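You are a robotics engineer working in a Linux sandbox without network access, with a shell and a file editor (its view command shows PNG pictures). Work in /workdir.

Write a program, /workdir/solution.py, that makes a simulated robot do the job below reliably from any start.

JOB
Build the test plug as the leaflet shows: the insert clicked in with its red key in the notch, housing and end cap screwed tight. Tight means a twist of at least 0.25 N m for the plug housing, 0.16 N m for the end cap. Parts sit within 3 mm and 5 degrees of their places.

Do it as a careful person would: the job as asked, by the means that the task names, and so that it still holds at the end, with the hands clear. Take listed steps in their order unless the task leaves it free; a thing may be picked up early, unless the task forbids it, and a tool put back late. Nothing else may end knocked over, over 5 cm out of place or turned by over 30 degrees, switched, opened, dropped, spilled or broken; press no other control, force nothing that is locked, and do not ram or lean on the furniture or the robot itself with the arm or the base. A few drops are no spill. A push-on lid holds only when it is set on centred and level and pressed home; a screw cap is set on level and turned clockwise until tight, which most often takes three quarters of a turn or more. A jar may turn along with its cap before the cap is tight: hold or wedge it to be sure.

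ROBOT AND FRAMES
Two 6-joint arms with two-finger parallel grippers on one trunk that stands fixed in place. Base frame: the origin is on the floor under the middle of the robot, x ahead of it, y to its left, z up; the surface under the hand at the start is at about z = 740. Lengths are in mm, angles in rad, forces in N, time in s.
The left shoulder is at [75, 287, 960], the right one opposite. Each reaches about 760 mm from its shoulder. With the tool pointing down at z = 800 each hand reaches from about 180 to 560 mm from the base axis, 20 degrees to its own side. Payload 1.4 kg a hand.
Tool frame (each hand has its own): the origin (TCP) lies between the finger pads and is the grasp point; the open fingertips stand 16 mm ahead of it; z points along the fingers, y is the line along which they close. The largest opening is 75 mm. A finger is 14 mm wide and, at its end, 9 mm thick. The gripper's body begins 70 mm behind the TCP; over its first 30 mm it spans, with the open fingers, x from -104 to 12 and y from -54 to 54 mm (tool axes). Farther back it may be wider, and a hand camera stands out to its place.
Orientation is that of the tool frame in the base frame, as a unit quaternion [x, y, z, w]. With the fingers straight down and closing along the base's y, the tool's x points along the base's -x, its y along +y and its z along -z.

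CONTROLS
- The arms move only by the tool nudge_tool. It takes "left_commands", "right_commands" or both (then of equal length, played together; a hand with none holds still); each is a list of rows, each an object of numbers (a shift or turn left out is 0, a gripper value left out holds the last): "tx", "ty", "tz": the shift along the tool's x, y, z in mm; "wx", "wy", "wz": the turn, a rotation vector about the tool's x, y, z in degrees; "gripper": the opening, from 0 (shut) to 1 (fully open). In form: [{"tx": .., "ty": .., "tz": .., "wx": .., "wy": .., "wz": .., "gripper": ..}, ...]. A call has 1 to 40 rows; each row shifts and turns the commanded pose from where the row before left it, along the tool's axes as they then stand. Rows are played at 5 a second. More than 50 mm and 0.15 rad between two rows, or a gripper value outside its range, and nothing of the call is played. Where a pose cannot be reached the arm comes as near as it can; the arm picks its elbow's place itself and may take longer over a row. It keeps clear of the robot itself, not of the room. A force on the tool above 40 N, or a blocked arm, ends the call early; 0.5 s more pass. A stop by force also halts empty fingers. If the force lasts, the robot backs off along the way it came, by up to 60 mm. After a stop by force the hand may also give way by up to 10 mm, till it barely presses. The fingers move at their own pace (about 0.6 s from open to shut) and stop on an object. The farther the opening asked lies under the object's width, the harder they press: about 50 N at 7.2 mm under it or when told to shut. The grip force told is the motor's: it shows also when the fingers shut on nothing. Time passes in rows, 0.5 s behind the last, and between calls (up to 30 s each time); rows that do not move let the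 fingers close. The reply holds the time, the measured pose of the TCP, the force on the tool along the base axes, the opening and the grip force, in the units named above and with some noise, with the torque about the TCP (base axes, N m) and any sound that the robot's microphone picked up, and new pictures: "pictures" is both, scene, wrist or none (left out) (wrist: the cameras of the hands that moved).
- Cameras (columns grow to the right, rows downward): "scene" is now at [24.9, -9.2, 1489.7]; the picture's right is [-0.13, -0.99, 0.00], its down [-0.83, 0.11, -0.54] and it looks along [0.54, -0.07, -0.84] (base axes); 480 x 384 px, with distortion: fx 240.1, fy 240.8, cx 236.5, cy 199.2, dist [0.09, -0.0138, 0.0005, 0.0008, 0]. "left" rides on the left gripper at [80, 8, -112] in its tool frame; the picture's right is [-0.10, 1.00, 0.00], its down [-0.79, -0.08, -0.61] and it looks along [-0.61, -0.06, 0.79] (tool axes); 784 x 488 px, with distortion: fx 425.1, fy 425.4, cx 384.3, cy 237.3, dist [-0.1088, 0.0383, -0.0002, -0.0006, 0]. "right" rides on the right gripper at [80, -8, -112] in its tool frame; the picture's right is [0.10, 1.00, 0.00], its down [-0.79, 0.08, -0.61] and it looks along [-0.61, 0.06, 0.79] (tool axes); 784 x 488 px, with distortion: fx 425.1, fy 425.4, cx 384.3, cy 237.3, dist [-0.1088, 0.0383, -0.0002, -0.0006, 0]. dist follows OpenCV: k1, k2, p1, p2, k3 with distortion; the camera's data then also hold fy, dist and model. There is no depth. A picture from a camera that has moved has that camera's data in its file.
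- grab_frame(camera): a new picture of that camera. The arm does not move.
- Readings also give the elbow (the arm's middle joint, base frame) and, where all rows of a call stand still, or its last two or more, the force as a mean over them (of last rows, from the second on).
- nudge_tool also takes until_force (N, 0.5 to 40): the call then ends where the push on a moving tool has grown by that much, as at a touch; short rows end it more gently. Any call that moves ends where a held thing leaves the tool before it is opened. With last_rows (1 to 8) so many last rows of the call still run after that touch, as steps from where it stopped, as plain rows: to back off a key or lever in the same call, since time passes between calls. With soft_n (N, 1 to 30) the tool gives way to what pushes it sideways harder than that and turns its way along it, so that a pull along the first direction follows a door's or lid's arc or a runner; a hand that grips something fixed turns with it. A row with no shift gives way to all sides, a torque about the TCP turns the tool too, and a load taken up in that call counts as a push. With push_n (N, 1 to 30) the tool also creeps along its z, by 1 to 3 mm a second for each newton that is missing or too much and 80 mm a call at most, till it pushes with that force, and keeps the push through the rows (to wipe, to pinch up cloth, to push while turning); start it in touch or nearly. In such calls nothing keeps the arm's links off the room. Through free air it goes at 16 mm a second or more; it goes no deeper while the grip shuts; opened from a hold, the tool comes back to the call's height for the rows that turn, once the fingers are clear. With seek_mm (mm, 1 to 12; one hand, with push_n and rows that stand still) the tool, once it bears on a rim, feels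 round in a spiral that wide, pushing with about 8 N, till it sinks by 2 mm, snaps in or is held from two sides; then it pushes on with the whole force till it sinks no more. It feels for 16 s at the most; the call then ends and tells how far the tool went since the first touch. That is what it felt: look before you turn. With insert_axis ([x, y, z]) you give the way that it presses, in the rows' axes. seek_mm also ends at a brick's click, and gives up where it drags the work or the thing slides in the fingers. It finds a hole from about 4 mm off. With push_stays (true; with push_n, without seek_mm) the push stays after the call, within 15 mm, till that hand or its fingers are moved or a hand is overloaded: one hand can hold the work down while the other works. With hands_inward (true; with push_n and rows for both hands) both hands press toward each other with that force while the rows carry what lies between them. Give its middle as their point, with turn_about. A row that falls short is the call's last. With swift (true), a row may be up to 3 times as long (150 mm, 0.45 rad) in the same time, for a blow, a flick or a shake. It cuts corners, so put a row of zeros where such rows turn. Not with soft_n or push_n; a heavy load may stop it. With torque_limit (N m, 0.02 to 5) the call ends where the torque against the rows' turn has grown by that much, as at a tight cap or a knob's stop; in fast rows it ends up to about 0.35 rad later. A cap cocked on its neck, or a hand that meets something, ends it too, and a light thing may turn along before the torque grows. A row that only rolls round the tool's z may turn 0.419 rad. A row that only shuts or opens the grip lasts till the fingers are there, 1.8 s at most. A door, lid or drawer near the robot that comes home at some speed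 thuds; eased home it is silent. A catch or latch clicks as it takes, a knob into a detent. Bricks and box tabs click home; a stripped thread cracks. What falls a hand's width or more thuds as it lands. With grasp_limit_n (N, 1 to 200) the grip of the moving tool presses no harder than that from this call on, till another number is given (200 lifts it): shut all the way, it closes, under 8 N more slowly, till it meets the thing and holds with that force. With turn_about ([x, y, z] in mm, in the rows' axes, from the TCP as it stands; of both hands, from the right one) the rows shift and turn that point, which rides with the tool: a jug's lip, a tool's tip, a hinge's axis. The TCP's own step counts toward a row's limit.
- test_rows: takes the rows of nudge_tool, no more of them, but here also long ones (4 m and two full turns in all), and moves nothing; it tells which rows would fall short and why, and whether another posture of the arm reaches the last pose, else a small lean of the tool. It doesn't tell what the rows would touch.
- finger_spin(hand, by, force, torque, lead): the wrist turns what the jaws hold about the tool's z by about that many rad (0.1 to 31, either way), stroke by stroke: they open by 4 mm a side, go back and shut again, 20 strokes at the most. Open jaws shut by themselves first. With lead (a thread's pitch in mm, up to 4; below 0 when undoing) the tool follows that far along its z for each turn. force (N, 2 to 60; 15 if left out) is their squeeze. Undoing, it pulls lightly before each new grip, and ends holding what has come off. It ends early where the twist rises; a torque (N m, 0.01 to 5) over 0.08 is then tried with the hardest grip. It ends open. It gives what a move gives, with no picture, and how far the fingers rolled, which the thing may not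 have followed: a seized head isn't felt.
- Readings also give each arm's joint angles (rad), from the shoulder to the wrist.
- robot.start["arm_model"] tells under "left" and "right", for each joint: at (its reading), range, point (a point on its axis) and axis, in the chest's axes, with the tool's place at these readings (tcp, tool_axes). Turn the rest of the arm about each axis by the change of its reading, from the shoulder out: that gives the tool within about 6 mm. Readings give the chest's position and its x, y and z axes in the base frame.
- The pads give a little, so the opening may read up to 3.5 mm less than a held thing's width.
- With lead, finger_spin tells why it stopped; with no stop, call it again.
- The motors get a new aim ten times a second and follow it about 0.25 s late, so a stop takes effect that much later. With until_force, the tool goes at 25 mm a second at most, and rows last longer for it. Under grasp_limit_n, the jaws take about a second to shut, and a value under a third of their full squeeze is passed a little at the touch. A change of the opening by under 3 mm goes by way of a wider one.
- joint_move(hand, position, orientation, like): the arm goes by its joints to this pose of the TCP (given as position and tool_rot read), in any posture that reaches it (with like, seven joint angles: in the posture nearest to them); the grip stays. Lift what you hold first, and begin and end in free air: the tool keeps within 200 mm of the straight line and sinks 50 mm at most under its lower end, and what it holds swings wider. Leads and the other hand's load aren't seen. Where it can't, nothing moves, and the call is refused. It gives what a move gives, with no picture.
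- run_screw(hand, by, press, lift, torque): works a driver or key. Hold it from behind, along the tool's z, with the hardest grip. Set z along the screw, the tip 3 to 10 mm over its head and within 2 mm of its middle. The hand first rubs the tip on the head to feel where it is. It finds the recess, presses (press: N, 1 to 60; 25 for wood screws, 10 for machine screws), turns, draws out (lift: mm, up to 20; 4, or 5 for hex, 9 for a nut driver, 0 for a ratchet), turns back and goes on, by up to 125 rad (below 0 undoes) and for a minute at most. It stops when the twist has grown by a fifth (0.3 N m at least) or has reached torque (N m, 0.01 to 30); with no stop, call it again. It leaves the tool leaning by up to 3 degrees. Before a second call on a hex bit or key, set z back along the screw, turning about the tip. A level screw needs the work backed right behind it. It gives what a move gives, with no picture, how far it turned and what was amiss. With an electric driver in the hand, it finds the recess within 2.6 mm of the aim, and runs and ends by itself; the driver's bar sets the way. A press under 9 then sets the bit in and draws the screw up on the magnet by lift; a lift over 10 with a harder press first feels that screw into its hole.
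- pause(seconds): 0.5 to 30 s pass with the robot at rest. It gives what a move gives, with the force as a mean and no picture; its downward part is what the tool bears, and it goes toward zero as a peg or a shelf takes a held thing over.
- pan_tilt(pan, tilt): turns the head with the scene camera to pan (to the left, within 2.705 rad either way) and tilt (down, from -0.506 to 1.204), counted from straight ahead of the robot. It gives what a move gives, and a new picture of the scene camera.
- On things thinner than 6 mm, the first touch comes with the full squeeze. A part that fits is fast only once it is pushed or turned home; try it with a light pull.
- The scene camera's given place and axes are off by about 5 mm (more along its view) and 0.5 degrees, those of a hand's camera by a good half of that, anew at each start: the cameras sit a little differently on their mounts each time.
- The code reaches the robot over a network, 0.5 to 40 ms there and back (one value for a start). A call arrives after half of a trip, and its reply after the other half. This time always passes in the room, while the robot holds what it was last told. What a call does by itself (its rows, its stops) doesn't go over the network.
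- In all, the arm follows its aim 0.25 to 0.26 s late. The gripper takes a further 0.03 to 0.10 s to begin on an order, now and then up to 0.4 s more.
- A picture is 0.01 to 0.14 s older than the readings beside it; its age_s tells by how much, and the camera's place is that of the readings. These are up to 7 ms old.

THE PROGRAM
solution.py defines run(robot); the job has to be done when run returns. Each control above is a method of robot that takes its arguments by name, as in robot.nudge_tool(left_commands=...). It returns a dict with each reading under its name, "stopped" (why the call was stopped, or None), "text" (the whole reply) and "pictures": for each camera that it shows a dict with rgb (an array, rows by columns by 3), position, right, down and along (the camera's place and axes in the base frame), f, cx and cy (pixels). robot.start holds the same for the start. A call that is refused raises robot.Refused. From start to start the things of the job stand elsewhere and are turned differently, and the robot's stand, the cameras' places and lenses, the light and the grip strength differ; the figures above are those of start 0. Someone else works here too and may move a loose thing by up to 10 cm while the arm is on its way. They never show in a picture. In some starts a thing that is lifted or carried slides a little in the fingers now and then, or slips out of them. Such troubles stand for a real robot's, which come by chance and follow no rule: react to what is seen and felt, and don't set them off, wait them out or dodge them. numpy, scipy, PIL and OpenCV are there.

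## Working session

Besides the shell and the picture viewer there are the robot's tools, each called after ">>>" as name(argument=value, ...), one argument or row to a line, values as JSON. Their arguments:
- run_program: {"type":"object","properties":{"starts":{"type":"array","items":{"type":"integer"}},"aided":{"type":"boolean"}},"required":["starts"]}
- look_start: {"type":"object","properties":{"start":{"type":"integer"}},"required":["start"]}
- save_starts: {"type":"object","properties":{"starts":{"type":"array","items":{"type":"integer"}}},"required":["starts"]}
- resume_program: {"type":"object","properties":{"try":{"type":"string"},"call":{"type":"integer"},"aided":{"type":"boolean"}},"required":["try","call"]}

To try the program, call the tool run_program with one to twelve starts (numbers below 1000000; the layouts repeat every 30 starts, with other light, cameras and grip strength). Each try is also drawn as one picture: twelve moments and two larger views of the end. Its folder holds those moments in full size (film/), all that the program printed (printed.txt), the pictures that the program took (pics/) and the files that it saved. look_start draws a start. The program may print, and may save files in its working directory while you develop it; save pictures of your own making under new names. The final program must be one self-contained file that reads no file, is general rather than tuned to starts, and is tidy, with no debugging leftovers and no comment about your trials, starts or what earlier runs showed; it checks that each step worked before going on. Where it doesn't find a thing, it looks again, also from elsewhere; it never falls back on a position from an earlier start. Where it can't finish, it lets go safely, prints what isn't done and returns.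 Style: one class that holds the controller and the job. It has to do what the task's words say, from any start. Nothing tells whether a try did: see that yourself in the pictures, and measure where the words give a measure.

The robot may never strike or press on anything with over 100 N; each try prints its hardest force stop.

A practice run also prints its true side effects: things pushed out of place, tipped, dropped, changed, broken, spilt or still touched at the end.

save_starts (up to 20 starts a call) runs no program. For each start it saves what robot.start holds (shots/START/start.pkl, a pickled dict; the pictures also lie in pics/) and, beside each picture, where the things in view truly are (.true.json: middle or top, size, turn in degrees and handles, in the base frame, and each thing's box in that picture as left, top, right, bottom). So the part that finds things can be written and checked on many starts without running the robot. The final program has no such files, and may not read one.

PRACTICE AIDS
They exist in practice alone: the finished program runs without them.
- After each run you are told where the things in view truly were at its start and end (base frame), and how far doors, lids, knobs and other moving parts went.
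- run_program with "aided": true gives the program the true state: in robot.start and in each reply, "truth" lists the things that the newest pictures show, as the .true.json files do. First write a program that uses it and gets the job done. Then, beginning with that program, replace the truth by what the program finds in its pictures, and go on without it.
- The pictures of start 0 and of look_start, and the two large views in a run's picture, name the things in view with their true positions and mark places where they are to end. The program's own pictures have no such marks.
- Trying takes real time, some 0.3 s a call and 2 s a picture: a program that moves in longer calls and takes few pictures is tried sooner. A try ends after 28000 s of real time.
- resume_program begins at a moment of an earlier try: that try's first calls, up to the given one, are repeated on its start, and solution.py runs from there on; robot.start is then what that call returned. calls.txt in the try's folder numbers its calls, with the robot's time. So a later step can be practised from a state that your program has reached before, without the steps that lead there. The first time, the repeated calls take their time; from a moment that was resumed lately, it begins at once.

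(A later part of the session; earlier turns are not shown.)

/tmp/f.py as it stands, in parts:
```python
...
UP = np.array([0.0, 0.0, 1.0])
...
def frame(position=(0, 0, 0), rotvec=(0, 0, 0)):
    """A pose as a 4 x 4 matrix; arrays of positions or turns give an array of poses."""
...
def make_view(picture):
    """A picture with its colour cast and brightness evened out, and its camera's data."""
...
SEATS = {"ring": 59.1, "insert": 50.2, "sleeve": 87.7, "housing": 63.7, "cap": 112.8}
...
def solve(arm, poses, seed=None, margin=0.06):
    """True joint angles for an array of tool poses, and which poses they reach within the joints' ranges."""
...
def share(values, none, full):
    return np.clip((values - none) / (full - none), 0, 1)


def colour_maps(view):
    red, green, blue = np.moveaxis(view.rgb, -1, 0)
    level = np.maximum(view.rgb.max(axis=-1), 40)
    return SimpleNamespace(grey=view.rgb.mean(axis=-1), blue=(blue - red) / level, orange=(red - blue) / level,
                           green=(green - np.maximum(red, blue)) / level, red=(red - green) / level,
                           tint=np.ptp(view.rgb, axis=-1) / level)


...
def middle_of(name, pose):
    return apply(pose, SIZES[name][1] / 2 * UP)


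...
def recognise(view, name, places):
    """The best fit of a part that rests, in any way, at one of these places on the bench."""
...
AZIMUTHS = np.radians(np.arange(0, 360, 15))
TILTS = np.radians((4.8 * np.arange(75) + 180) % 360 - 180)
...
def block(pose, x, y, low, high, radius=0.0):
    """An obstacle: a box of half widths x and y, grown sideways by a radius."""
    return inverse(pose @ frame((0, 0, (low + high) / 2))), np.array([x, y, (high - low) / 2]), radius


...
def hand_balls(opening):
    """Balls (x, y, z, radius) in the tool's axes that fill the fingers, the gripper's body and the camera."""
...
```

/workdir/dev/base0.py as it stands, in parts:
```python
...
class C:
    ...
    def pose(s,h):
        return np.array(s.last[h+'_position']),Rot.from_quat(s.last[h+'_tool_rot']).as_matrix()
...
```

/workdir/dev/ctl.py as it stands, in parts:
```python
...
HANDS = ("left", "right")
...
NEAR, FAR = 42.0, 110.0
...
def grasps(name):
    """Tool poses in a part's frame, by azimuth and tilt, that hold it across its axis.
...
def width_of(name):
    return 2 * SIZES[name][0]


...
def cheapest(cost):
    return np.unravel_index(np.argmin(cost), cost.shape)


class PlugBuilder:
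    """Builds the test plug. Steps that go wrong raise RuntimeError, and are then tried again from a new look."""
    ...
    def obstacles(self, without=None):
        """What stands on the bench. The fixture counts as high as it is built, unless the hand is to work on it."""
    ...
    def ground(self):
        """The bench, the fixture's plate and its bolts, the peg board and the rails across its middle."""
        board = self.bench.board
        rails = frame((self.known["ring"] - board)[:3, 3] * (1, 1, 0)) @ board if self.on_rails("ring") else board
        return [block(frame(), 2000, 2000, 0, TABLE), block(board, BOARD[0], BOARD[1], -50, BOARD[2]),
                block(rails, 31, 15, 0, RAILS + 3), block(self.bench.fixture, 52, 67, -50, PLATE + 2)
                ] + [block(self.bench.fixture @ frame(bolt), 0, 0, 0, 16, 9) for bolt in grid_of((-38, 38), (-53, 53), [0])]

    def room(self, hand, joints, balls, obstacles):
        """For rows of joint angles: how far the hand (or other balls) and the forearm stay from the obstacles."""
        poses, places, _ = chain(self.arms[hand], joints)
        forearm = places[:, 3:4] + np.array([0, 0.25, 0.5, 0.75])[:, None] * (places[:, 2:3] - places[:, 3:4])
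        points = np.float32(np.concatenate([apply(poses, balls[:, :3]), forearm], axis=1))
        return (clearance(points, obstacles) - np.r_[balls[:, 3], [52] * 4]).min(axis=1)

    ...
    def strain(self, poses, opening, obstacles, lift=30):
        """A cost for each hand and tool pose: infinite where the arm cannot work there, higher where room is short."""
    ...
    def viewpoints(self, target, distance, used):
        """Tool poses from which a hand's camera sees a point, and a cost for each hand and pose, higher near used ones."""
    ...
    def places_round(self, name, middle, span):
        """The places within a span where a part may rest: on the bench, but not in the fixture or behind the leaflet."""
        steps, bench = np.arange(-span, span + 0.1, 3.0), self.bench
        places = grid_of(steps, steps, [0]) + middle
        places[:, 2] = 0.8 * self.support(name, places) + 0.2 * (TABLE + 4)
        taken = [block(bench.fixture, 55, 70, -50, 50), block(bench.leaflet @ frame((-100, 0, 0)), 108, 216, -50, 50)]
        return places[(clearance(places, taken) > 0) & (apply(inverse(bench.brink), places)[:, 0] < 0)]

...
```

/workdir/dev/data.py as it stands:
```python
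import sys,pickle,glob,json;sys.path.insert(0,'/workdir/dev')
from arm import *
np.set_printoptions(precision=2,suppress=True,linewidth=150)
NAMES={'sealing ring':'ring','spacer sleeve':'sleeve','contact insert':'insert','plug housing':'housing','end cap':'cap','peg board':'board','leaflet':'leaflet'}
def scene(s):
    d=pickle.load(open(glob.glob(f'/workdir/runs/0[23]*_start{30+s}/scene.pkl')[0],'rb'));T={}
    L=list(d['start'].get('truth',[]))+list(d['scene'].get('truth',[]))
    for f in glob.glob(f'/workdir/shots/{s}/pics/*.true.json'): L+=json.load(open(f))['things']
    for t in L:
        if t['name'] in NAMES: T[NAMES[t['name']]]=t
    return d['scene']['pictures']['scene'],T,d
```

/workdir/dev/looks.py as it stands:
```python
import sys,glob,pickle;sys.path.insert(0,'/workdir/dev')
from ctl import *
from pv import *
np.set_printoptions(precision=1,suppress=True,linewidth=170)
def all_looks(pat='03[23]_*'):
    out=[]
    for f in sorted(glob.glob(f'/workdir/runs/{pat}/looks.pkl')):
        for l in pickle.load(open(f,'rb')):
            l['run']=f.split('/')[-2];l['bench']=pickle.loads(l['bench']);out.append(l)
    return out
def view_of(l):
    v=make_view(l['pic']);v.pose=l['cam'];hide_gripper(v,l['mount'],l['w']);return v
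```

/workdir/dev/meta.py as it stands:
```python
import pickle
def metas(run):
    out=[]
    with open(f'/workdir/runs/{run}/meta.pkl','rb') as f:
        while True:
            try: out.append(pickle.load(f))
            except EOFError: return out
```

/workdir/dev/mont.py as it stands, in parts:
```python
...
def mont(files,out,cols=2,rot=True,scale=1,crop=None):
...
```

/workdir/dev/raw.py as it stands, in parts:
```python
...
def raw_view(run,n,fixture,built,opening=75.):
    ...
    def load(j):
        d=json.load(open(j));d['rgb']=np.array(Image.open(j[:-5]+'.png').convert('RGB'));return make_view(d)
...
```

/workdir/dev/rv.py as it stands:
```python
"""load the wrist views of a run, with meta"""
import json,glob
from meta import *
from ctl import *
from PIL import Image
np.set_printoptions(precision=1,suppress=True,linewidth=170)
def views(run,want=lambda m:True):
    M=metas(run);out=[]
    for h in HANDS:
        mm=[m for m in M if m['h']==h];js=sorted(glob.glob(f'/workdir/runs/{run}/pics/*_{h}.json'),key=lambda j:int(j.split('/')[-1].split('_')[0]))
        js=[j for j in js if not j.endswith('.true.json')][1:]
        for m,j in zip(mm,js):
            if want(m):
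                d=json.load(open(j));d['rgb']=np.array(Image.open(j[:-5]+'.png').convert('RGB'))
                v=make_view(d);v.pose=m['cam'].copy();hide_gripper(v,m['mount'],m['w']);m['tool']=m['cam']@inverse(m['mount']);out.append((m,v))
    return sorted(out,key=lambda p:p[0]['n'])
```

>>> run_program(
  starts=[393,394,395,396,397,398,399,400,401],
)

```text
start 393: the program ran to its end; ended at 706 s after 252 calls; force stops 0; side effects: none; picture: runs/072_start393/film.png
truly, at the start (base frame, mm): sealing ring middle [466.0, -116.0, 757.0], turned -131.0 degrees; spacer sleeve middle [285.0, -68.0, 751.0], turned -63.0 degrees; contact insert middle [501.0, -46.0, 771.0], turned 85.0 degrees; plug housing middle [508.0, 21.0, 774.0], turned -126.0 degrees; end cap middle [375.0, -260.0, 754.0], turned 100.0 degrees; peg board middle [466.0, -116.0, 747.0], turned -131.0 degrees; leaflet middle [658.0, -241.0, 873.0], turned -132.0 degrees
truly, at the end (base frame, mm): sealing ring middle [353.0, 0.0, 804.0], turned 4.0 degrees; spacer sleeve middle [354.0, 0.0, 841.0], turned -123.0 degrees; contact insert middle [353.0, 1.0, 817.0], turned -134.0 degrees; plug housing middle [354.0, 0.0, 837.0], turned 44.0 degrees; end cap middle [354.0, 0.0, 866.0], turned 154.0 degrees; terminal block middle [251.0, -685.0, 753.0], turned -140.0 degrees; bench bin middle [283.0, -721.0, 782.0], turned -135.0 degrees; terminal block middle [315.0, -757.0, 753.0], turned -130.0 degrees

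start 394: the program ran to its end; ended at 1941 s after 377 calls; force stops 0; side effects: none; picture: runs/072_start394/film.png
truly, at the start (base frame, mm): sealing ring middle [417.0, -134.0, 757.0], turned -135.0 degrees; spacer sleeve middle [230.0, -269.0, 751.0], turned 107.0 degrees; contact insert middle [508.0, -74.0, 771.0], turned -124.0 degrees; plug housing middle [514.0, 127.0, 771.0], turned -123.0 degrees; end cap middle [256.0, -138.0, 750.0], turned 90.0 degrees; peg board middle [417.0, -134.0, 747.0], turned -135.0 degrees; leaflet middle [640.0, -201.0, 873.0], turned -140.0 degrees
truly, at the end (base frame, mm): plug housing middle [318.0, -35.0, 837.0], turned 46.0 degrees; terminal block middle [216.0, -721.0, 753.0], turned -140.0 degrees; bench bin middle [247.0, -757.0, 782.0], turned -135.0 degrees; terminal block middle [279.0, -793.0, 753.0], turned -130.0 degrees
Not done: cap (the cap was not found).

start 395: the program ran to its end; ended at 670 s after 247 calls; force stops 0; side effects: none; picture: runs/072_start395/film.png
truly, at the start (base frame, mm): sealing ring middle [523.0, -170.0, 757.0], turned -135.0 degrees; spacer sleeve middle [595.0, -141.0, 757.0], turned 97.0 degrees; contact insert middle [520.0, 1.0, 765.0], turned 0.0 degrees; plug housing middle [325.0, -159.0, 771.0], turned -175.0 degrees; end cap middle [462.0, -324.0, 750.0], turned -8.0 degrees; peg board middle [523.0, -170.0, 747.0], turned -135.0 degrees; leaflet middle [693.0, -320.0, 873.0], turned -140.0 degrees
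truly, at the end (base frame, mm): sealing ring middle [424.0, -71.0, 804.0], turned -1.0 degrees; plug housing middle [424.0, -71.0, 837.0], turned 51.0 degrees; end cap middle [424.0, -71.0, 866.0], turned -115.0 degrees; terminal block middle [322.0, -756.0, 753.0], turned -140.0 degrees; bench bin middle [354.0, -792.0, 782.0], turned -135.0 degrees

start 396: the program ran to its end; ended at 757 s after 264 calls; force stops 0; side effects: none; picture: runs/072_start396/film.png
truly, at the start (base frame, mm): sealing ring middle [523.0, -99.0, 757.0], turned -135.0 degrees; spacer sleeve middle [309.0, -125.0, 751.0], turned 2.0 degrees; contact insert middle [622.0, 151.0, 765.0], turned 102.0 degrees; plug housing middle [518.0, 97.0, 771.0], turned 45.0 degrees; end cap middle [273.0, -199.0, 750.0], turned -71.0 degrees; peg board middle [523.0, -99.0, 747.0], turned -135.0 degrees
truly, at the end (base frame, mm): plug housing middle [424.0, 0.0, 837.0], turned 169.0 degrees; end cap middle [424.0, 0.0, 866.0], turned 164.0 degrees; terminal block middle [322.0, -685.0, 753.0], turned -140.0 degrees; bench bin middle [354.0, -721.0, 782.0], turned -135.0 degrees; terminal block middle [386.0, -757.0, 753.0], turned -130.0 degrees

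start 397: the program ran to its end; ended at 753 s after 275 calls; force stops 0; side effects: none; picture: runs/072_start397/film.png
truly, at the start (base frame, mm): sealing ring middle [523.0, -28.0, 757.0], turned -135.0 degrees; spacer sleeve middle [720.0, 178.0, 751.0], turned 145.0 degrees; contact insert middle [562.0, -95.0, 765.0], turned -128.0 degrees; plug housing middle [397.0, -46.0, 771.0], turned -176.0 degrees; end cap middle [508.0, -142.0, 750.0], turned -37.0 degrees; peg board middle [523.0, -28.0, 747.0], turned -135.0 degrees; leaflet middle [687.0, -173.0, 873.0], turned -139.0 degrees
truly, at the end (base frame, mm): sealing ring middle [424.0, 71.0, 804.0], turned -164.0 degrees; plug housing middle [424.0, 71.0, 837.0], turned -51.0 degrees; end cap middle [424.0, 71.0, 866.0], turned 127.0 degrees; terminal block middle [322.0, -614.0, 753.0], turned -140.0 degrees; bench bin middle [354.0, -651.0, 782.0], turned -135.0 degrees; terminal block middle [385.0, -687.0, 753.0], turned -130.0 degrees

start 398: the program ran to its end; ended at 849 s after 303 calls; force stops 0; side effects: none; picture: runs/072_start398/film.png
truly, at the start (base frame, mm): sealing ring middle [428.0, -91.0, 757.0], turned -140.0 degrees; spacer sleeve middle [385.0, -184.0, 755.0], turned 92.0 degrees; contact insert middle [292.0, -123.0, 753.0], turned 39.0 degrees; plug housing middle [432.0, -226.0, 771.0], turned 32.0 degrees; end cap middle [571.0, 161.0, 750.0], turned -166.0 degrees; peg board middle [428.0, -91.0, 747.0], turned -140.0 degrees; leaflet middle [645.0, -236.0, 873.0], turned -133.0 degrees
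truly, at the end (base frame, mm): sealing ring middle [425.0, 70.0, 804.0], turned -170.0 degrees; plug housing middle [424.0, 71.0, 837.0], turned -97.0 degrees; end cap middle [424.0, 71.0, 866.0], turned 14.0 degrees; terminal block middle [322.0, -614.0, 753.0], turned -140.0 degrees; bench bin middle [354.0, -650.0, 782.0], turned -135.0 degrees; terminal block middle [386.0, -687.0, 753.0], turned -130.0 degrees

start 399: the program ran to its end; ended at 862 s after 305 calls; force stops 0; side effects: none; picture: runs/072_start399/film.png
truly, at the start (base frame, mm): sealing ring middle [523.0, -281.0, 757.0], turned -140.0 degrees; spacer sleeve middle [498.0, -334.0, 757.0], turned 106.0 degrees; contact insert middle [364.0, -414.0, 752.0], turned -57.0 degrees; plug housing middle [682.0, -106.0, 771.0], turned -63.0 degrees; end cap middle [449.0, -213.0, 750.0], turned 124.0 degrees; peg board middle [523.0, -281.0, 747.0], turned -140.0 degrees; leaflet middle [641.0, -422.0, 873.0], turned -136.0 degrees
truly, at the end (base frame, mm): spacer sleeve middle [425.0, -142.0, 841.0], turned -14.0 degrees; contact insert middle [423.0, -140.0, 817.0], turned -135.0 degrees; plug housing middle [424.0, -141.0, 837.0], turned 106.0 degrees; end cap middle [424.0, -141.0, 866.0], turned -102.0 degrees

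start 400: the program ran to its end; ended at 946 s after 299 calls; force stops 0; side effects: none; picture: runs/072_start400/film.png
truly, at the start (base frame, mm): sealing ring middle [501.0, -66.0, 757.0], turned -132.0 degrees; spacer sleeve middle [291.0, -120.0, 751.0], turned 32.0 degrees; contact insert middle [514.0, 121.0, 765.0], turned -12.0 degrees; plug housing middle [475.0, -168.0, 775.0], turned -143.0 degrees; end cap middle [627.0, 91.0, 750.0], turned 4.0 degrees; peg board middle [501.0, -66.0, 747.0], turned -132.0 degrees; leaflet middle [662.0, -178.0, 873.0], turned -133.0 degrees
truly, at the end (base frame, mm): sealing ring middle [389.0, 35.0, 804.0], turned 82.0 degrees; plug housing middle [389.0, 35.0, 837.0], turned 0.0 degrees; end cap middle [389.0, 35.0, 866.0], turned 3.0 degrees; terminal block middle [287.0, -650.0, 753.0], turned -140.0 degrees; bench bin middle [318.0, -686.0, 782.0], turned -135.0 degrees; terminal block middle [350.0, -722.0, 753.0], turned -130.0 degrees

start 401: the program ran to its end; ended at 1024 s after 341 calls; force stops 0; side effects: none; picture: runs/072_start401/film.png
truly, at the start (base frame, mm): sealing ring middle [492.0, -7.0, 757.0], turned -139.0 degrees; spacer sleeve middle [602.0, -33.0, 751.0], turned -54.0 degrees; contact insert middle [552.0, -90.0, 765.0], turned -128.0 degrees; plug housing middle [398.0, -44.0, 777.0], turned -33.0 degrees; end cap middle [353.0, -96.0, 755.0], turned 29.0 degrees; peg board middle [492.0, -7.0, 747.0], turned -139.0 degrees
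truly, at the end (base frame, mm): sealing ring middle [459.0, 106.0, 804.0], turned -23.0 degrees; plug housing middle [460.0, 106.0, 837.0], turned -29.0 degrees; end cap middle [460.0, 106.0, 866.0], turned -89.0 degrees; terminal block middle [357.0, -579.0, 753.0], turned -140.0 degrees; bench bin middle [389.0, -615.0, 782.0], turned -135.0 degrees; terminal block middle [421.0, -651.0, 753.0], turned -130.0 degrees
```

```bash
cd /workdir; for d in runs/07[012]_*; do echo "$(basename $d) [$(cat $d/printed.txt)] calls $(wc -l < $d/calls.txt): $(ls $d/pics/*scene.png | xargs -n1 basename | cut -d_ -f1 | tr '\n' ' ')"; done; rm -f view/*.png; python3 dev/mont.py 072_start394 195-290 -c 7 -s 0.3 -o a
```

```text
070_start372 [] calls 270: 000 005 006 056 124 158 236 
070_start373 [] calls 267: 000 004 005 050 092 124 233 
070_start374 [] calls 289: 000 005 006 068 099 152 179 260 
070_start375 [] calls 287: 000 004 005 064 116 178 256 
070_start376 [] calls 267: 000 004 005 063 106 147 246 
070_start377 [] calls 260: 000 004 005 065 101 135 214 
070_start378 [] calls 258: 000 005 006 059 103 138 225 
070_start379 [] calls 252: 000 005 006 062 101 146 226 
070_start380 [] calls 280: 000 005 006 057 111 175 254 262 
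070_start381 [] calls 238: 000 004 005 063 101 129 205 
070_start382 [] calls 313: 000 005 006 070 145 181 284 
070_start383 [] calls 249: 000 004 005 055 113 143 222 
071_start384 [] calls 278: 000 005 006 051 086 135 175 254 
071_start385 [] calls 250: 000 004 005 056 092 123 205 
071_start386 [] calls 267: 000 005 006 064 098 155 238 
071_start387 [] calls 251: 000 004 005 061 109 148 227 
071_start388 [] calls 308: 000 005 006 066 097 132 160 246 
071_start389 [] calls 325: 000 005 006 099 131 168 185 304 
071_start390 [] calls 299: 000 005 006 077 136 166 262 
071_start391 [] calls 252: 000 004 005 067 111 147 224 
071_start392 [] calls 307: 000 005 006 050 071 107 169 201 281 
072_start393 [] calls 252: 000 004 005 065 110 142 223 231 
072_start394 [Not done: cap (the cap was not found).] calls 377: 000 004 005 063 097 129 208 218 228 251 299 340 398 
072_start395 [] calls 247: 000 004 005 062 104 134 218 
072_start396 [] calls 264: 000 004 005 068 124 152 239 
072_start397 [] calls 275: 000 005 006 054 119 175 257 
072_start398 [] calls 303: 000 005 006 064 145 186 266 
072_start399 [] calls 305: 000 004 005 058 087 148 186 276 
072_start400 [] calls 299: 000 005 006 023 073 121 150 175 258 
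072_start401 [] calls 341: 000 005 006 120 177 239 313 
```

View /workdir/view/a.png

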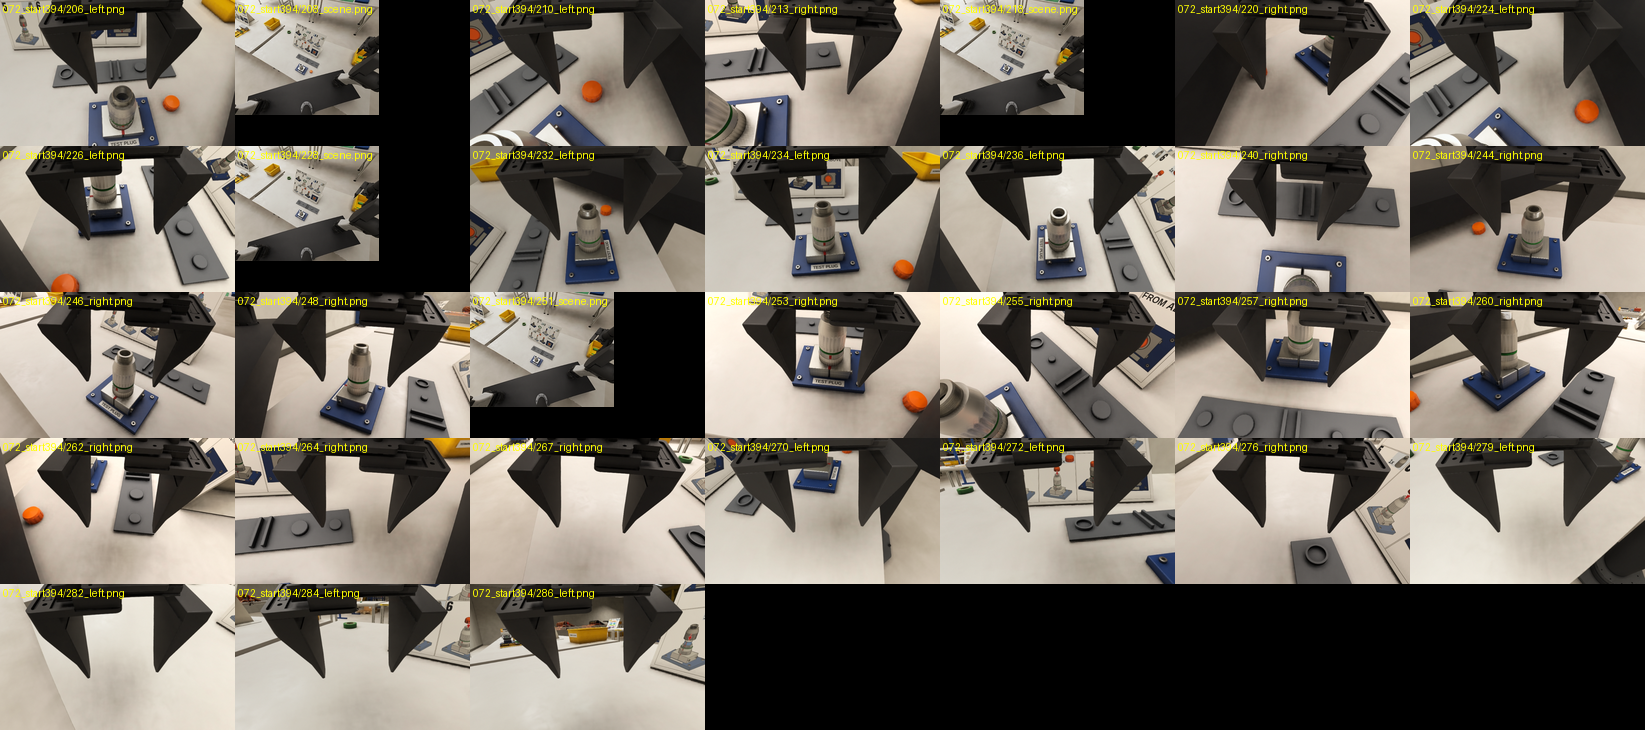

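View /workdir/runs/072_start394/film.png

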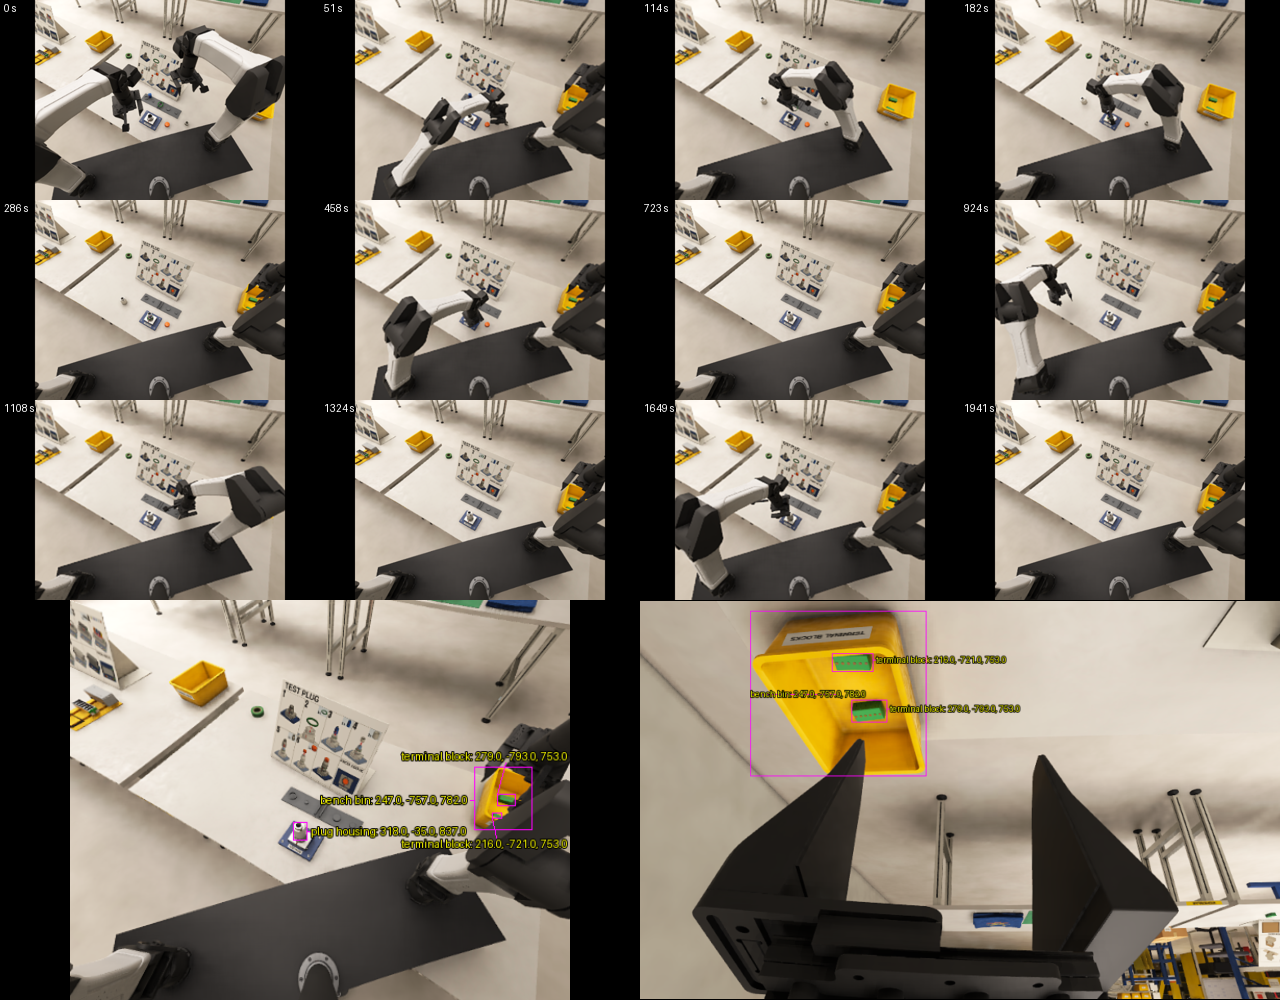

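```bash
cd /workdir && cat dev/raw.py; cat runs/072_start394/pics/224_left.json | head -c 900; echo; cat > /tmp/w.py <<'E'
import sys,glob,os,json
sys.path.insert(0,'/workdir/dev')
from ctl import *
from PIL import Image
for f in sorted(glob.glob('/workdir/runs/072_start394/pics/*.png')):
    n=int(os.path.basename(f)[:3])
    if n<205 or 'scene' in f: continue
    j=json.load(open(f[:-4]+'.json')); j['rgb']=np.array(Image.open(f).convert('RGB'))
    v=make_view(j); m=colour_maps(v)
    o=share(m.orange,0.3,0.7)*share(m.red,0.1,0.35)>0.6
    k,lab,st,c=cv2.connectedComponentsWithStats(np.uint8(o))
    i=1+np.argmax(st[1:,4]) if k>1 else 0
    ax=v.pose[:3,3]+v.pose[:3,2]*(758-v.pose[2,3])/v.pose[2,2]
    s=''
    if i and st[i,4]>300:
        K=np.array([[v.focal[0],0,v.centre[0]],[0,v.focal[1],v.centre[1]],[0,0,1]])
        u=cv2.undistortPoints(c[i].reshape(1,1,2),K,v.dist).ravel()
        d=v.pose[:3,:3]@np.r_[u,1]; p=v.pose[:3,3]+d*(752-v.pose[2,3])/d[2]
        s=f'cap {p.round()} area {st[i,4]}'
    print(os.path.basename(f),'aim',ax.round(),s)
E
python3 /tmp/w.py | head -70
```

```text
"""views from an unlogged run; the camera is set right by the fixture"""
from rv import *
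from shape import draw
def raw_view(run,n,fixture,built,opening=75.):
    j=[j for j in glob.glob(f'/workdir/runs/{run}/pics/{n:03d}_*.json') if 'true' not in j][0];h=j[:-5].split('_')[-1]
    def load(j):
        d=json.load(open(j));d['rgb']=np.array(Image.open(j[:-5]+'.png').convert('RGB'));return make_view(d)
    key=(run,h)
    if key not in M_: M_[key]=find_mount(load(f'/workdir/runs/{run}/pics/000_{h}.json'),MOUNTS[h],75)
    v=load(j);v.pose=v.pose@inverse(MOUNTS[h])@M_[key];hide_gripper(v,M_[key],opening);ol=lambda eye:fixture_outline(eye,built)
    r=snap(v,ol,fixture,30,(15,15,15,.08,.08,.08),RIM,4)
    if r.score>.5 and r.share>.2: v.pose=fixture@inverse(r.pose)@v.pose
    return v,r
M_={}
def tile(v,name,pose,text,half=110):
    im=draw(v,pose,outline_of(name)(eye_of(v,pose)),None,1);u=np.clip(pixels_of(v,middle_of(name,pose)).astype(int),0,(783,487))
    im=np.pad(im,((half,half),(half,half),(0,0)))[u[1]:u[1]+2*half,u[0]:u[0]+2*half][::-1,::-1,::-1].copy();cv2.putText(im,text,(2,14),0,.5,(0,0,255),1);return im
def sheet(ims,cols=7):
    ims=ims+[0*ims[0]]*(-len(ims)%cols);cv2.imwrite('/workdir/view/a.png',np.vstack([np.hstack(ims[i:i+cols]) for i in range(0,len(ims),cols)]))
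{"position": [271.8, -23.1, 947.0], "right": [0.9951, -0.0674, -0.0724], "down": [-0.0098, -0.7957, 0.6055], "along": [-0.0984, -0.6019, -0.7925], "f": 425.1, "cx": 384.3, "cy": 237.3, "fy": 425.4, "dist": [-0.1088, 0.0383, -0.0002, -0.0006, 0], "model": "radial", "age_s": 0.09}
206_left.png aim [ 379. -119.  758.] cap [ 240. -751.  752.] area 3106
210_left.png aim [ 252. -160.  758.] cap [ 249. -129.  752.] area 4052
213_right.png aim [ 278. -170.  758.] cap [ 186. -579.  752.] area 1093
220_right.png aim [ 242. -104.  758.] 
224_left.png aim [ 248. -167.  758.] cap [157. -93. 752.] area 4941
226_left.png aim [302. -82. 758.] cap [170. -89. 752.] area 4607
232_left.png aim [ 224. -101.  758.] cap [ 138. -104.  752.] area 1123
234_left.png aim [360. -98. 758.] cap [ 154. -100.  752.] area 3433
236_left.png aim [366.  11. 758.] 
240_right.png aim [397. -89. 758.] 
244_right.png aim [233.  39. 758.] cap [171. -86. 752.] area 1572
246_right.png aim [400. -34. 758.] cap [1433.  363.  752.] area 436
248_right.png aim [369. 106. 758.] cap [1386.  331.  752.] area 3009
253_right.png aim [309. -12. 758.] cap [161. -84. 752.] area 4580
255_right.png aim [ 436. -106.  758.] cap [ 522. -290.  752.] area 381
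257_right.png aim [336. -56. 758.] 
260_right.png aim [370.   2. 758.] cap [184. -91. 752.] area 1630
262_right.png aim [ 305. -205.  758.] cap [173. -96. 752.] area 3135
264_right.png aim [ 305. -259.  758.] cap [ 194. -645.  752.] area 4446
267_right.png aim [434. 150. 758.] cap [1405.  172.  752.] area 329
270_left.png aim [377.  94. 758.] cap [ 480. -423.  752.] area 607
272_left.png aim [551. -34. 758.] cap [ 1260. -1066.   752.] area 572
276_right.png aim [558.  39. 758.] 
279_left.png aim [522. 203. 758.] 
282_left.png aim [549. 241. 758.] 
284_left.png aim [681. 111. 758.] cap [4025. 1545.  752.] area 429
286_left.png aim [706. 134. 758.] cap [1115.  207.  752.] area 5169
291_left.png aim [ 331. -133.  758.] cap [ 150. -101.  752.] area 2023
293_left.png aim [374.  23. 758.] cap [ 843. -171.  752.] area 496
296_right.png aim [253.  20. 758.] cap [171. -86. 752.] area 1663
301_right.png aim [312. -12. 758.] cap [161. -84. 752.] area 4739
303_right.png aim [ 435. -121.  758.] 
305_right.png aim [406. -83. 758.] cap [194. -94. 752.] area 491
307_right.png aim [ 303. -207.  758.] cap [174. -96. 752.] area 2995
310_right.png aim [ 295. -264.  758.] cap [ 550. -290.  752.] area 2064
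312_right.png aim [410. 172. 758.] cap [1270.  826.  752.] area 680
315_left.png aim [421.  92. 758.] 
318_left.png aim [514. -59. 758.] cap [  158. -1201.   752.] area 843
320_left.png aim [566. -13. 758.] cap [988. 253. 752.] area 725
322_left.png aim [545. 251. 758.] 
324_left.png aim [519. 212. 758.] 
327_left.png aim [736.  57. 758.] cap [1146.  256.  752.] area 7329
329_left.png aim [681. 141. 758.] cap [1095.  219.  752.] area 3872
333_left.png aim [ 355. -120.  758.] cap [ 152. -100.  752.] area 2646
335_left.png aim [387. -17. 758.] cap [ 533. -280.  752.] area 725
337_left.png aim [243. -59. 758.] cap [ 156. -721.  752.] area 1363
342_left.png aim [276. -73. 758.] cap [  156. -1021.   752.] area 2283
344_left.png aim [296. -22. 758.] cap [ 156. -106.  752.] area 3995
347_right.png aim [396. -78. 758.] cap [175. -93. 752.] area 2972
349_right.png aim [ 431. -128.  758.] 
351_right.png aim [ 288. -200.  758.] 
354_right.png aim [ 312. -263.  758.] cap [ 178. -810.  752.] area 2097
357_left.png aim [426. 140. 758.] 
359_left.png aim [403.  88. 758.] cap [ 130. -137.  752.] area 1726
361_left.png aim [515. -61. 758.] cap [  172. -1178.   752.] area 748
363_left.png aim [569. -16. 758.] cap [1047.  269.  752.] area 1174
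366_left.png aim [518. 212. 758.] 
368_left.png aim [552. 241. 758.] 
370_left.png aim [683. 109. 758.] cap [3944. 1517.  752.] area 439
372_left.png aim [704.  47. 758.] cap [1259.  176.  752.] area 5077
375_right.png aim [784.  95. 758.] cap [2059.  648.  752.] area 4417
380_right.png aim [404.  16. 758.] cap [ 528. -270.  752.] area 868
382_right.png aim [237.  32. 758.] cap [173. -87. 752.] area 1600
384_right.png aim [357. -76. 758.] cap [ 214. -623.  752.] area 3938
386_right.png aim [361.   5. 758.] 
390_right.png aim [275.  77. 758.] cap [170. -88. 752.] area 2465
392_right.png aim [395. -37. 758.] cap [1429.  360.  752.] area 367
396_left.png aim [ 276. -123.  758.] 
400_left.png aim [297. -34. 758.] cap [ 156. -103.  752.] area 3014
403_right.png aim [429. -91. 758.] cap [ 524. -265.  752.] area 2597
```

```bash
cd /workdir && cat dev/tplan.py; cat dev/rv.py | head -40
```

```text
from data import *
from ctl import *
import time
S=pickle.load(open('/workdir/dev/scenes.pkl','rb'))
LY={8:(-140,0),9:(0,0),22:(0,0)}
from looks import all_looks,view_of
L=all_looks();lying={}
for i,s in((37,9),(57,22),(32,8)):
    l=L[i];lying[s]=recognise(view_of(l),'insert',l['guess'][:3,3]+grid_of(np.arange(-33,34,3.),np.arange(-33,34,3.),[0])).pose
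for s in (map(int,sys.argv[1:]) if sys.argv[1:] else range(30)):
    pic,T,d=scene(s);B,F,Lf,K=S[s];st=pickle.load(open(f'/workdir/shots/{s}/start.pkl','rb'))
    b=PlugBuilder(SimpleNamespace(start=st));b.bench=SimpleNamespace(board=B,fixture=F,leaflet=Lf,brink=K,shift=np.zeros(3),first=F);out=[]
    def tr(tag,v,x):
        if tag=='plan': out.append('%s %.0f %s t%.0f%s'%(x[0][0],x[1],x[2][0],x[4],'' if x[5] is None else ' PUT'))
        if tag=='stroke': out.append('(%s t%d n%d)'%(x[0][0],x[1][2],x[2]))
    b.trace=tr
    for n in PARTS:
        if n not in T: continue
        c=np.array(T[n]['centre'],float);P=frame([c[0],c[1],b.support(n,c)],UP*np.radians(T[n]['yaw']-90))
        if n=='insert' and s in lying: P=lying[s];P=frame(c-middle_of(n,P))@P;P=raised(P,740-hull_of(n,P)[:,2].min())
        b.known[n]=b.loose[n]=P
    t=time.time()
    for n in PARTS:
        try:
            if n in b.known: b.plan(n,False)
        except RuntimeError as e: pass
        b.known.pop(n,0);b.loose.pop(n,0);b.built[n]=SEATS[n]
        if PARTS[n].torque: b.choose_stroke(n)
    print(s,' | '.join(out),'%.0fs'%(time.time()-t),flush=True)
"""load the wrist views of a run, with meta"""
import json,glob
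from meta import *
from ctl import *
from PIL import Image
np.set_printoptions(precision=1,suppress=True,linewidth=170)
def views(run,want=lambda m:True):
    M=metas(run);out=[]
    for h in HANDS:
        mm=[m for m in M if m['h']==h];js=sorted(glob.glob(f'/workdir/runs/{run}/pics/*_{h}.json'),key=lambda j:int(j.split('/')[-1].split('_')[0]))
        js=[j for j in js if not j.endswith('.true.json')][1:]
        for m,j in zip(mm,js):
            if want(m):
                d=json.load(open(j));d['rgb']=np.array(Image.open(j[:-5]+'.png').convert('RGB'))
                v=make_view(d);v.pose=m['cam'].copy();hide_gripper(v,m['mount'],m['w']);m['tool']=m['cam']@inverse(m['mount']);out.append((m,v))
    return sorted(out,key=lambda p:p[0]['n'])
```

```bash
cd /workdir && rm -f view/a.png; python3 dev/mont.py 072_start394 224 226 232 244 -c 2 -s 0.8 -o a
```

```text
(no output)
```

View /workdir/view/a.png

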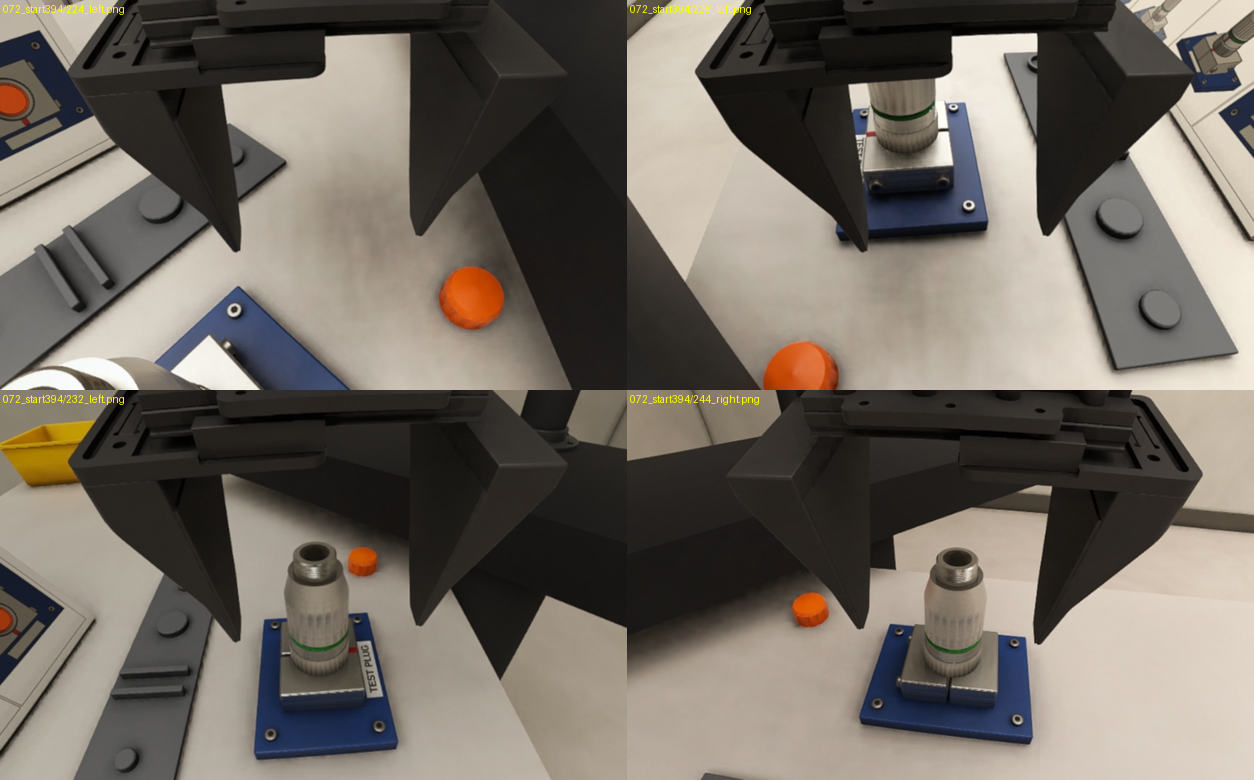

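```bash
cd /workdir && cat > dev/treach.py <<'E'
from data import *
from ctl import *
import time
S=pickle.load(open('/workdir/dev/scenes.pkl','rb'))
s=4
pic,T,d=scene(s);B,F,Lf,K=S[s];st=pickle.load(open(f'/workdir/shots/{s}/start.pkl','rb'))
b=PlugBuilder(SimpleNamespace(start=st));b.bench=SimpleNamespace(board=B,fixture=F,leaflet=Lf,brink=K,shift=np.zeros(3),first=F)
print(F[:3,3])
b.built={n:SEATS[n] for n in ('ring','insert','sleeve','housing')}
n='cap'
for y in (-60,-94,-140,-200):
    row=[]
    for x in (140,155,165,175,190,205,220):
        pose=frame((x,y,740));b.known[n]=b.loose[n]=pose
        poses=pose@grasps(n);c=b.strain(poses,width_of(n)+16,b.obstacles(n),15)
        v=b.viewpoints(np.array([x,y,758.]),215,[])[1]
        i=cheapest(c)
        row.append('%d: v%d g%d %s'%(x,np.isfinite(v).sum(),np.isfinite(c).sum(),'' if np.isinf(c.min()) else '(%s az%d t%d c%.1f)'%(HANDS[i[0]][0],np.degrees(AZIMUTHS[i[1]]),np.degrees(TILTS[i[2]]),c.min())))
    print(y,' | '.join(row),flush=True)
E
python3 dev/treach.py; python3 - <<'E'
import pickle,numpy as np
st=pickle.load(open('/workdir/shots/4/start.pkl','rb'))
for h in ('left','right'):
    m=st['arm_model'][h];print(h,np.round(m['range'],2).tolist());print(np.round(m['point']).tolist())
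E
```

```text
[319.14 -34.05 742.8 ]
-60 140: v0 g0  | 155: v0 g0  | 165: v0 g0  | 175: v0 g0  | 190: v0 g0  | 205: v1 g4 (r az315 t-38 c2.3) | 220: v2 g2 (r az135 t52 c6.9)
-94 140: v0 g0  | 155: v0 g0  | 165: v0 g0  | 175: v0 g0  | 190: v0 g2 (r az330 t-38 c3.1) | 205: v0 g4 (r az315 t-38 c0.4) | 220: v2 g15 (r az315 t-38 c0.0)
-140 140: v0 g0  | 155: v0 g0  | 165: v1 g0  | 175: v1 g0  | 190: v0 g2 (r az345 t-38 c1.3) | 205: v1 g9 (r az330 t-38 c0.0) | 220: v2 g22 (r az315 t-38 c0.0)
-200 140: v0 g0  | 155: v0 g0  | 165: v0 g0  | 175: v0 g0  | 190: v1 g6 (r az0 t-38 c0.5) | 205: v1 g16 (r az0 t-38 c0.0) | 220: v2 g42 (r az0 t-38 c0.0)
left [[-2.58, 3.02], [-1.54, 2.06], [0.0, 0.0], [0.03, 3.05], [-1.54, 1.54], [0.03, 3.11], [-2.06, 2.06]]
[[60.0, 300.0, -41.0], [74.0, 286.0, 0.0], [74.0, 286.0, 0.0], [137.0, 222.0, 248.0], [313.0, 43.0, 269.0], [341.0, 14.0, 195.0], [314.0, 42.0, 160.0]]
right [[-2.58, 3.02], [-1.54, 2.06], [0.0, 0.0], [0.03, 3.05], [-1.54, 1.54], [0.03, 3.11], [-2.06, 2.06]]
[[60.0, -300.0, -41.0], [80.0, -297.0, 0.0], [80.0, -297.0, 0.0], [130.0, -291.0, 259.0], [380.0, -259.0, 268.0], [420.0, -254.0, 195.0], [380.0, -259.0, 159.0]]
```

```bash
cd /workdir && cat > /tmp/id.py <<'E'
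import sys; sys.path.insert(0,'/workdir/dev')
from raw import *
import pickle
S=pickle.load(open('/workdir/dev/scenes.pkl','rb'));B,F,Lf,K=S[4];st=pickle.load(open('/workdir/shots/4/start.pkl','rb'))
b=PlugBuilder(SimpleNamespace(start=st));b.bench=SimpleNamespace(board=B,fixture=F,leaflet=Lf,brink=K,shift=np.zeros(3),first=F)
b.built={n:SEATS[n] for n in ('ring','insert','sleeve','housing')}
F0=frame((318.3,-35.4,742.8),UP*np.radians(135))
for n in (210,220,224,226,253,262):
    v,r=raw_view('072_start394',n,F0,b.built)
    out=[]
    for span in (NEAR,FAR):
        res=recognise(v,'cap',b.places_round('cap',np.array([256,-138,750.]),span))
        out.append('%s up%.2f m%.2f'%(middle_of('cap',res.pose),res.pose[2,2],res.merit))
    res=recognise(v,'cap',b.places_round('cap',np.array([165,-94,750.]),NEAR))
    print(n,'fx %.2f'%r.score,out,'| there',middle_of('cap',res.pose),'%.2f'%res.merit)
E
python3 /tmp/id.py
```

```text
210 fx 0.56 ['[ 255.01 -136.62  753.79] up1.00 m0.81', '[ 255.01 -136.62  753.79] up1.00 m0.81'] | there [ 138.67 -135.93  750.59] 0.14
220 fx 0.95 ['[ 297.42 -180.14  758.73] up0.05 m0.40', '[ 275.83 -200.42  757.84] up0.05 m0.40'] | there [167.81 -87.81 750.74] 0.27
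224 fx 0.61 ['[270.68 -93.75 756.78] up0.15 m0.52', '[167.26 -98.05 758.4 ] up1.00 m0.76'] | there [167.26 -98.05 758.39] 0.76
226 fx 0.53 ['[ 280.8  -104.67  749.47] up1.00 m0.21', '[171.3  -94.2  763.75] up1.00 m0.70'] | there [171.29 -94.11 763.54] 0.70
253 fx 0.86 ['[ 297.81 -114.05  754.82] up0.96 m0.21', '[ 169.66 -100.96  748.22] up1.00 m0.74'] | there [ 169.41 -103.16  746.06] 0.76
262 fx 0.57 ['[ 301.85 -185.21  759.26] up0.12 m0.36', '[171.8  -88.95 750.43] up1.00 m0.77'] | there [171.83 -89.15 750.57] 0.77
```

```bash
cd /workdir && cat > dev/treach2.py <<'E'
from data import *
import ctl
from ctl import *
S=pickle.load(open('/workdir/dev/scenes.pkl','rb'))
s=4
pic,T,d=scene(s);B,F,Lf,K=S[s];st=pickle.load(open(f'/workdir/shots/{s}/start.pkl','rb'))
b=PlugBuilder(SimpleNamespace(start=st));b.bench=SimpleNamespace(board=B,fixture=F,leaflet=Lf,brink=K,shift=np.zeros(3),first=F)
b.built={n:SEATS[n] for n in ('ring','insert','sleeve','housing')}
n='cap';TRUE=[block(frame(),160,430,797,885)]
for y in (-95,-140,-200):
  for x in (155,167,180,190):
    pose=frame((x,y,740));b.known[n]=b.loose[n]=pose
    poses=(pose@grasps(n));flat=poses.reshape(-1,4,4);balls=hand_balls(50);res=[]
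    for h in HANDS:
        idx=np.flatnonzero(flat[:,2,2]<-0.3);j,ok=solve(b.arms[h],flat[idx],margin=0.05);idx,j=idx[ok],j[ok]
        body,gr,ob=(b.room(h,j,balls,o) for o in (TRUE,b.ground(),b.obstacles(n)[3:]))
        for k in np.argsort(-np.where((gr>-3)&(ob>0),body,-99))[:2]:
            a,t=np.unravel_index(idx[k],poses.shape[:2]);res.append('%s az%d t%d body%.0f gr%.0f ob%.0f'%(h[0],np.degrees(AZIMUTHS[a]),np.degrees(TILTS[t]),body[k],gr[k],ob[k]))
    print(x,y,' | '.join(res))
E
python3 dev/treach2.py; ls dev/x_*; cat dev/stub.py
```

```text
155 -95 l az345 t-33 body-2 gr4 ob6 | l az345 t-28 body-10 gr4 ob9 | r az345 t-38 body-1 gr-3 ob5 | r az345 t-33 body-2 gr4 ob6
167 -95 l az345 t-28 body-3 gr4 ob2 | l az345 t-24 body-9 gr4 ob10 | r az330 t-38 body4 gr-1 ob28 | r az330 t-33 body-2 gr4 ob27
180 -95 l az345 t-24 body-4 gr4 ob6 | l az330 t-24 body-4 gr4 ob28 | r az330 t-38 body15 gr-1 ob21 | r az315 t-43 body8 gr-1 ob48
190 -95 l az345 t-24 body-3 gr4 ob7 | l az345 t-19 body-6 gr5 ob13 | r az330 t-43 body28 gr-2 ob18 | r az330 t-38 body24 gr4 ob17
155 -140 l az0 t-38 body-0 gr-3 ob17 | l az14 t-33 body-2 gr4 ob2 | r az0 t-38 body-0 gr-3 ob17 | r az345 t-38 body-1 gr4 ob40
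167 -140 l az0 t-33 body0 gr3 ob9 | l az14 t-28 body-3 gr4 ob3 | r az345 t-38 body6 gr4 ob36 | r az330 t-38 body4 gr4 ob67
180 -140 l az0 t-28 body0 gr4 ob5 | l az0 t-24 body-4 gr4 ob13 | r az345 t-38 body18 gr4 ob33 | r az330 t-38 body15 gr4 ob62
190 -140 l az0 t-28 body7 gr4 ob3 | l az195 t43 body-2 gr4 ob5 | r az345 t-38 body27 gr4 ob31 | r az330 t-38 body24 gr4 ob58
155 -200 l az14 t-33 body-2 gr4 ob49 | l az29 t-43 body-3 gr-1 ob16 | r az0 t-38 body-0 gr4 ob66 | r az14 t-38 body-1 gr4 ob48
167 -200 l az29 t-43 body9 gr-1 ob13 | l az29 t-38 body4 gr4 ob19 | r az29 t-43 body9 gr-1 ob3 | r az0 t-38 body9 gr4 ob62
180 -200 l az29 t-38 body15 gr3 ob17 | l az29 t-33 body6 gr4 ob24 | r az0 t-38 body20 gr4 ob60 | r az14 t-38 body18 gr4 ob33
190 -200 l az29 t-38 body24 gr-2 ob16 | l az29 t-33 body15 gr4 ob22 | r az0 t-38 body30 gr4 ob58 | r az14 t-38 body27 gr-1 ob29
dev/x_cap.py
dev/x_drop.py
dev/x_pop.py
dev/x_ring.py
dev/x_skip.py
dev/x_slide.py
dev/x_st.py
import sys; sys.path.insert(0,'/workdir/dev')
from full import run
```

```bash
cd /workdir && rm -f view/*.png && grep -v -E "nudge_tool$|grab_frame$" runs/071_start392/calls.txt | head; python3 - <<'E'
import sys,glob,os
sys.path.insert(0,'/workdir/dev')
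from mont import mont
def rng(run,lo,hi):
    return [f for f in sorted(glob.glob(f'/workdir/runs/{run}/pics/*.png')) if lo<=int(os.path.basename(f)[:3])<=hi]
mont(rng('071_start392',20,170),'/workdir/view/a.png',9,True,0.23)
mont(rng('072_start401',20,120)+rng('071_start389',30,99)+rng('071_start389',168,200),'/workdir/view/b.png',9,True,0.23)
E
```

```text
(no output)
```

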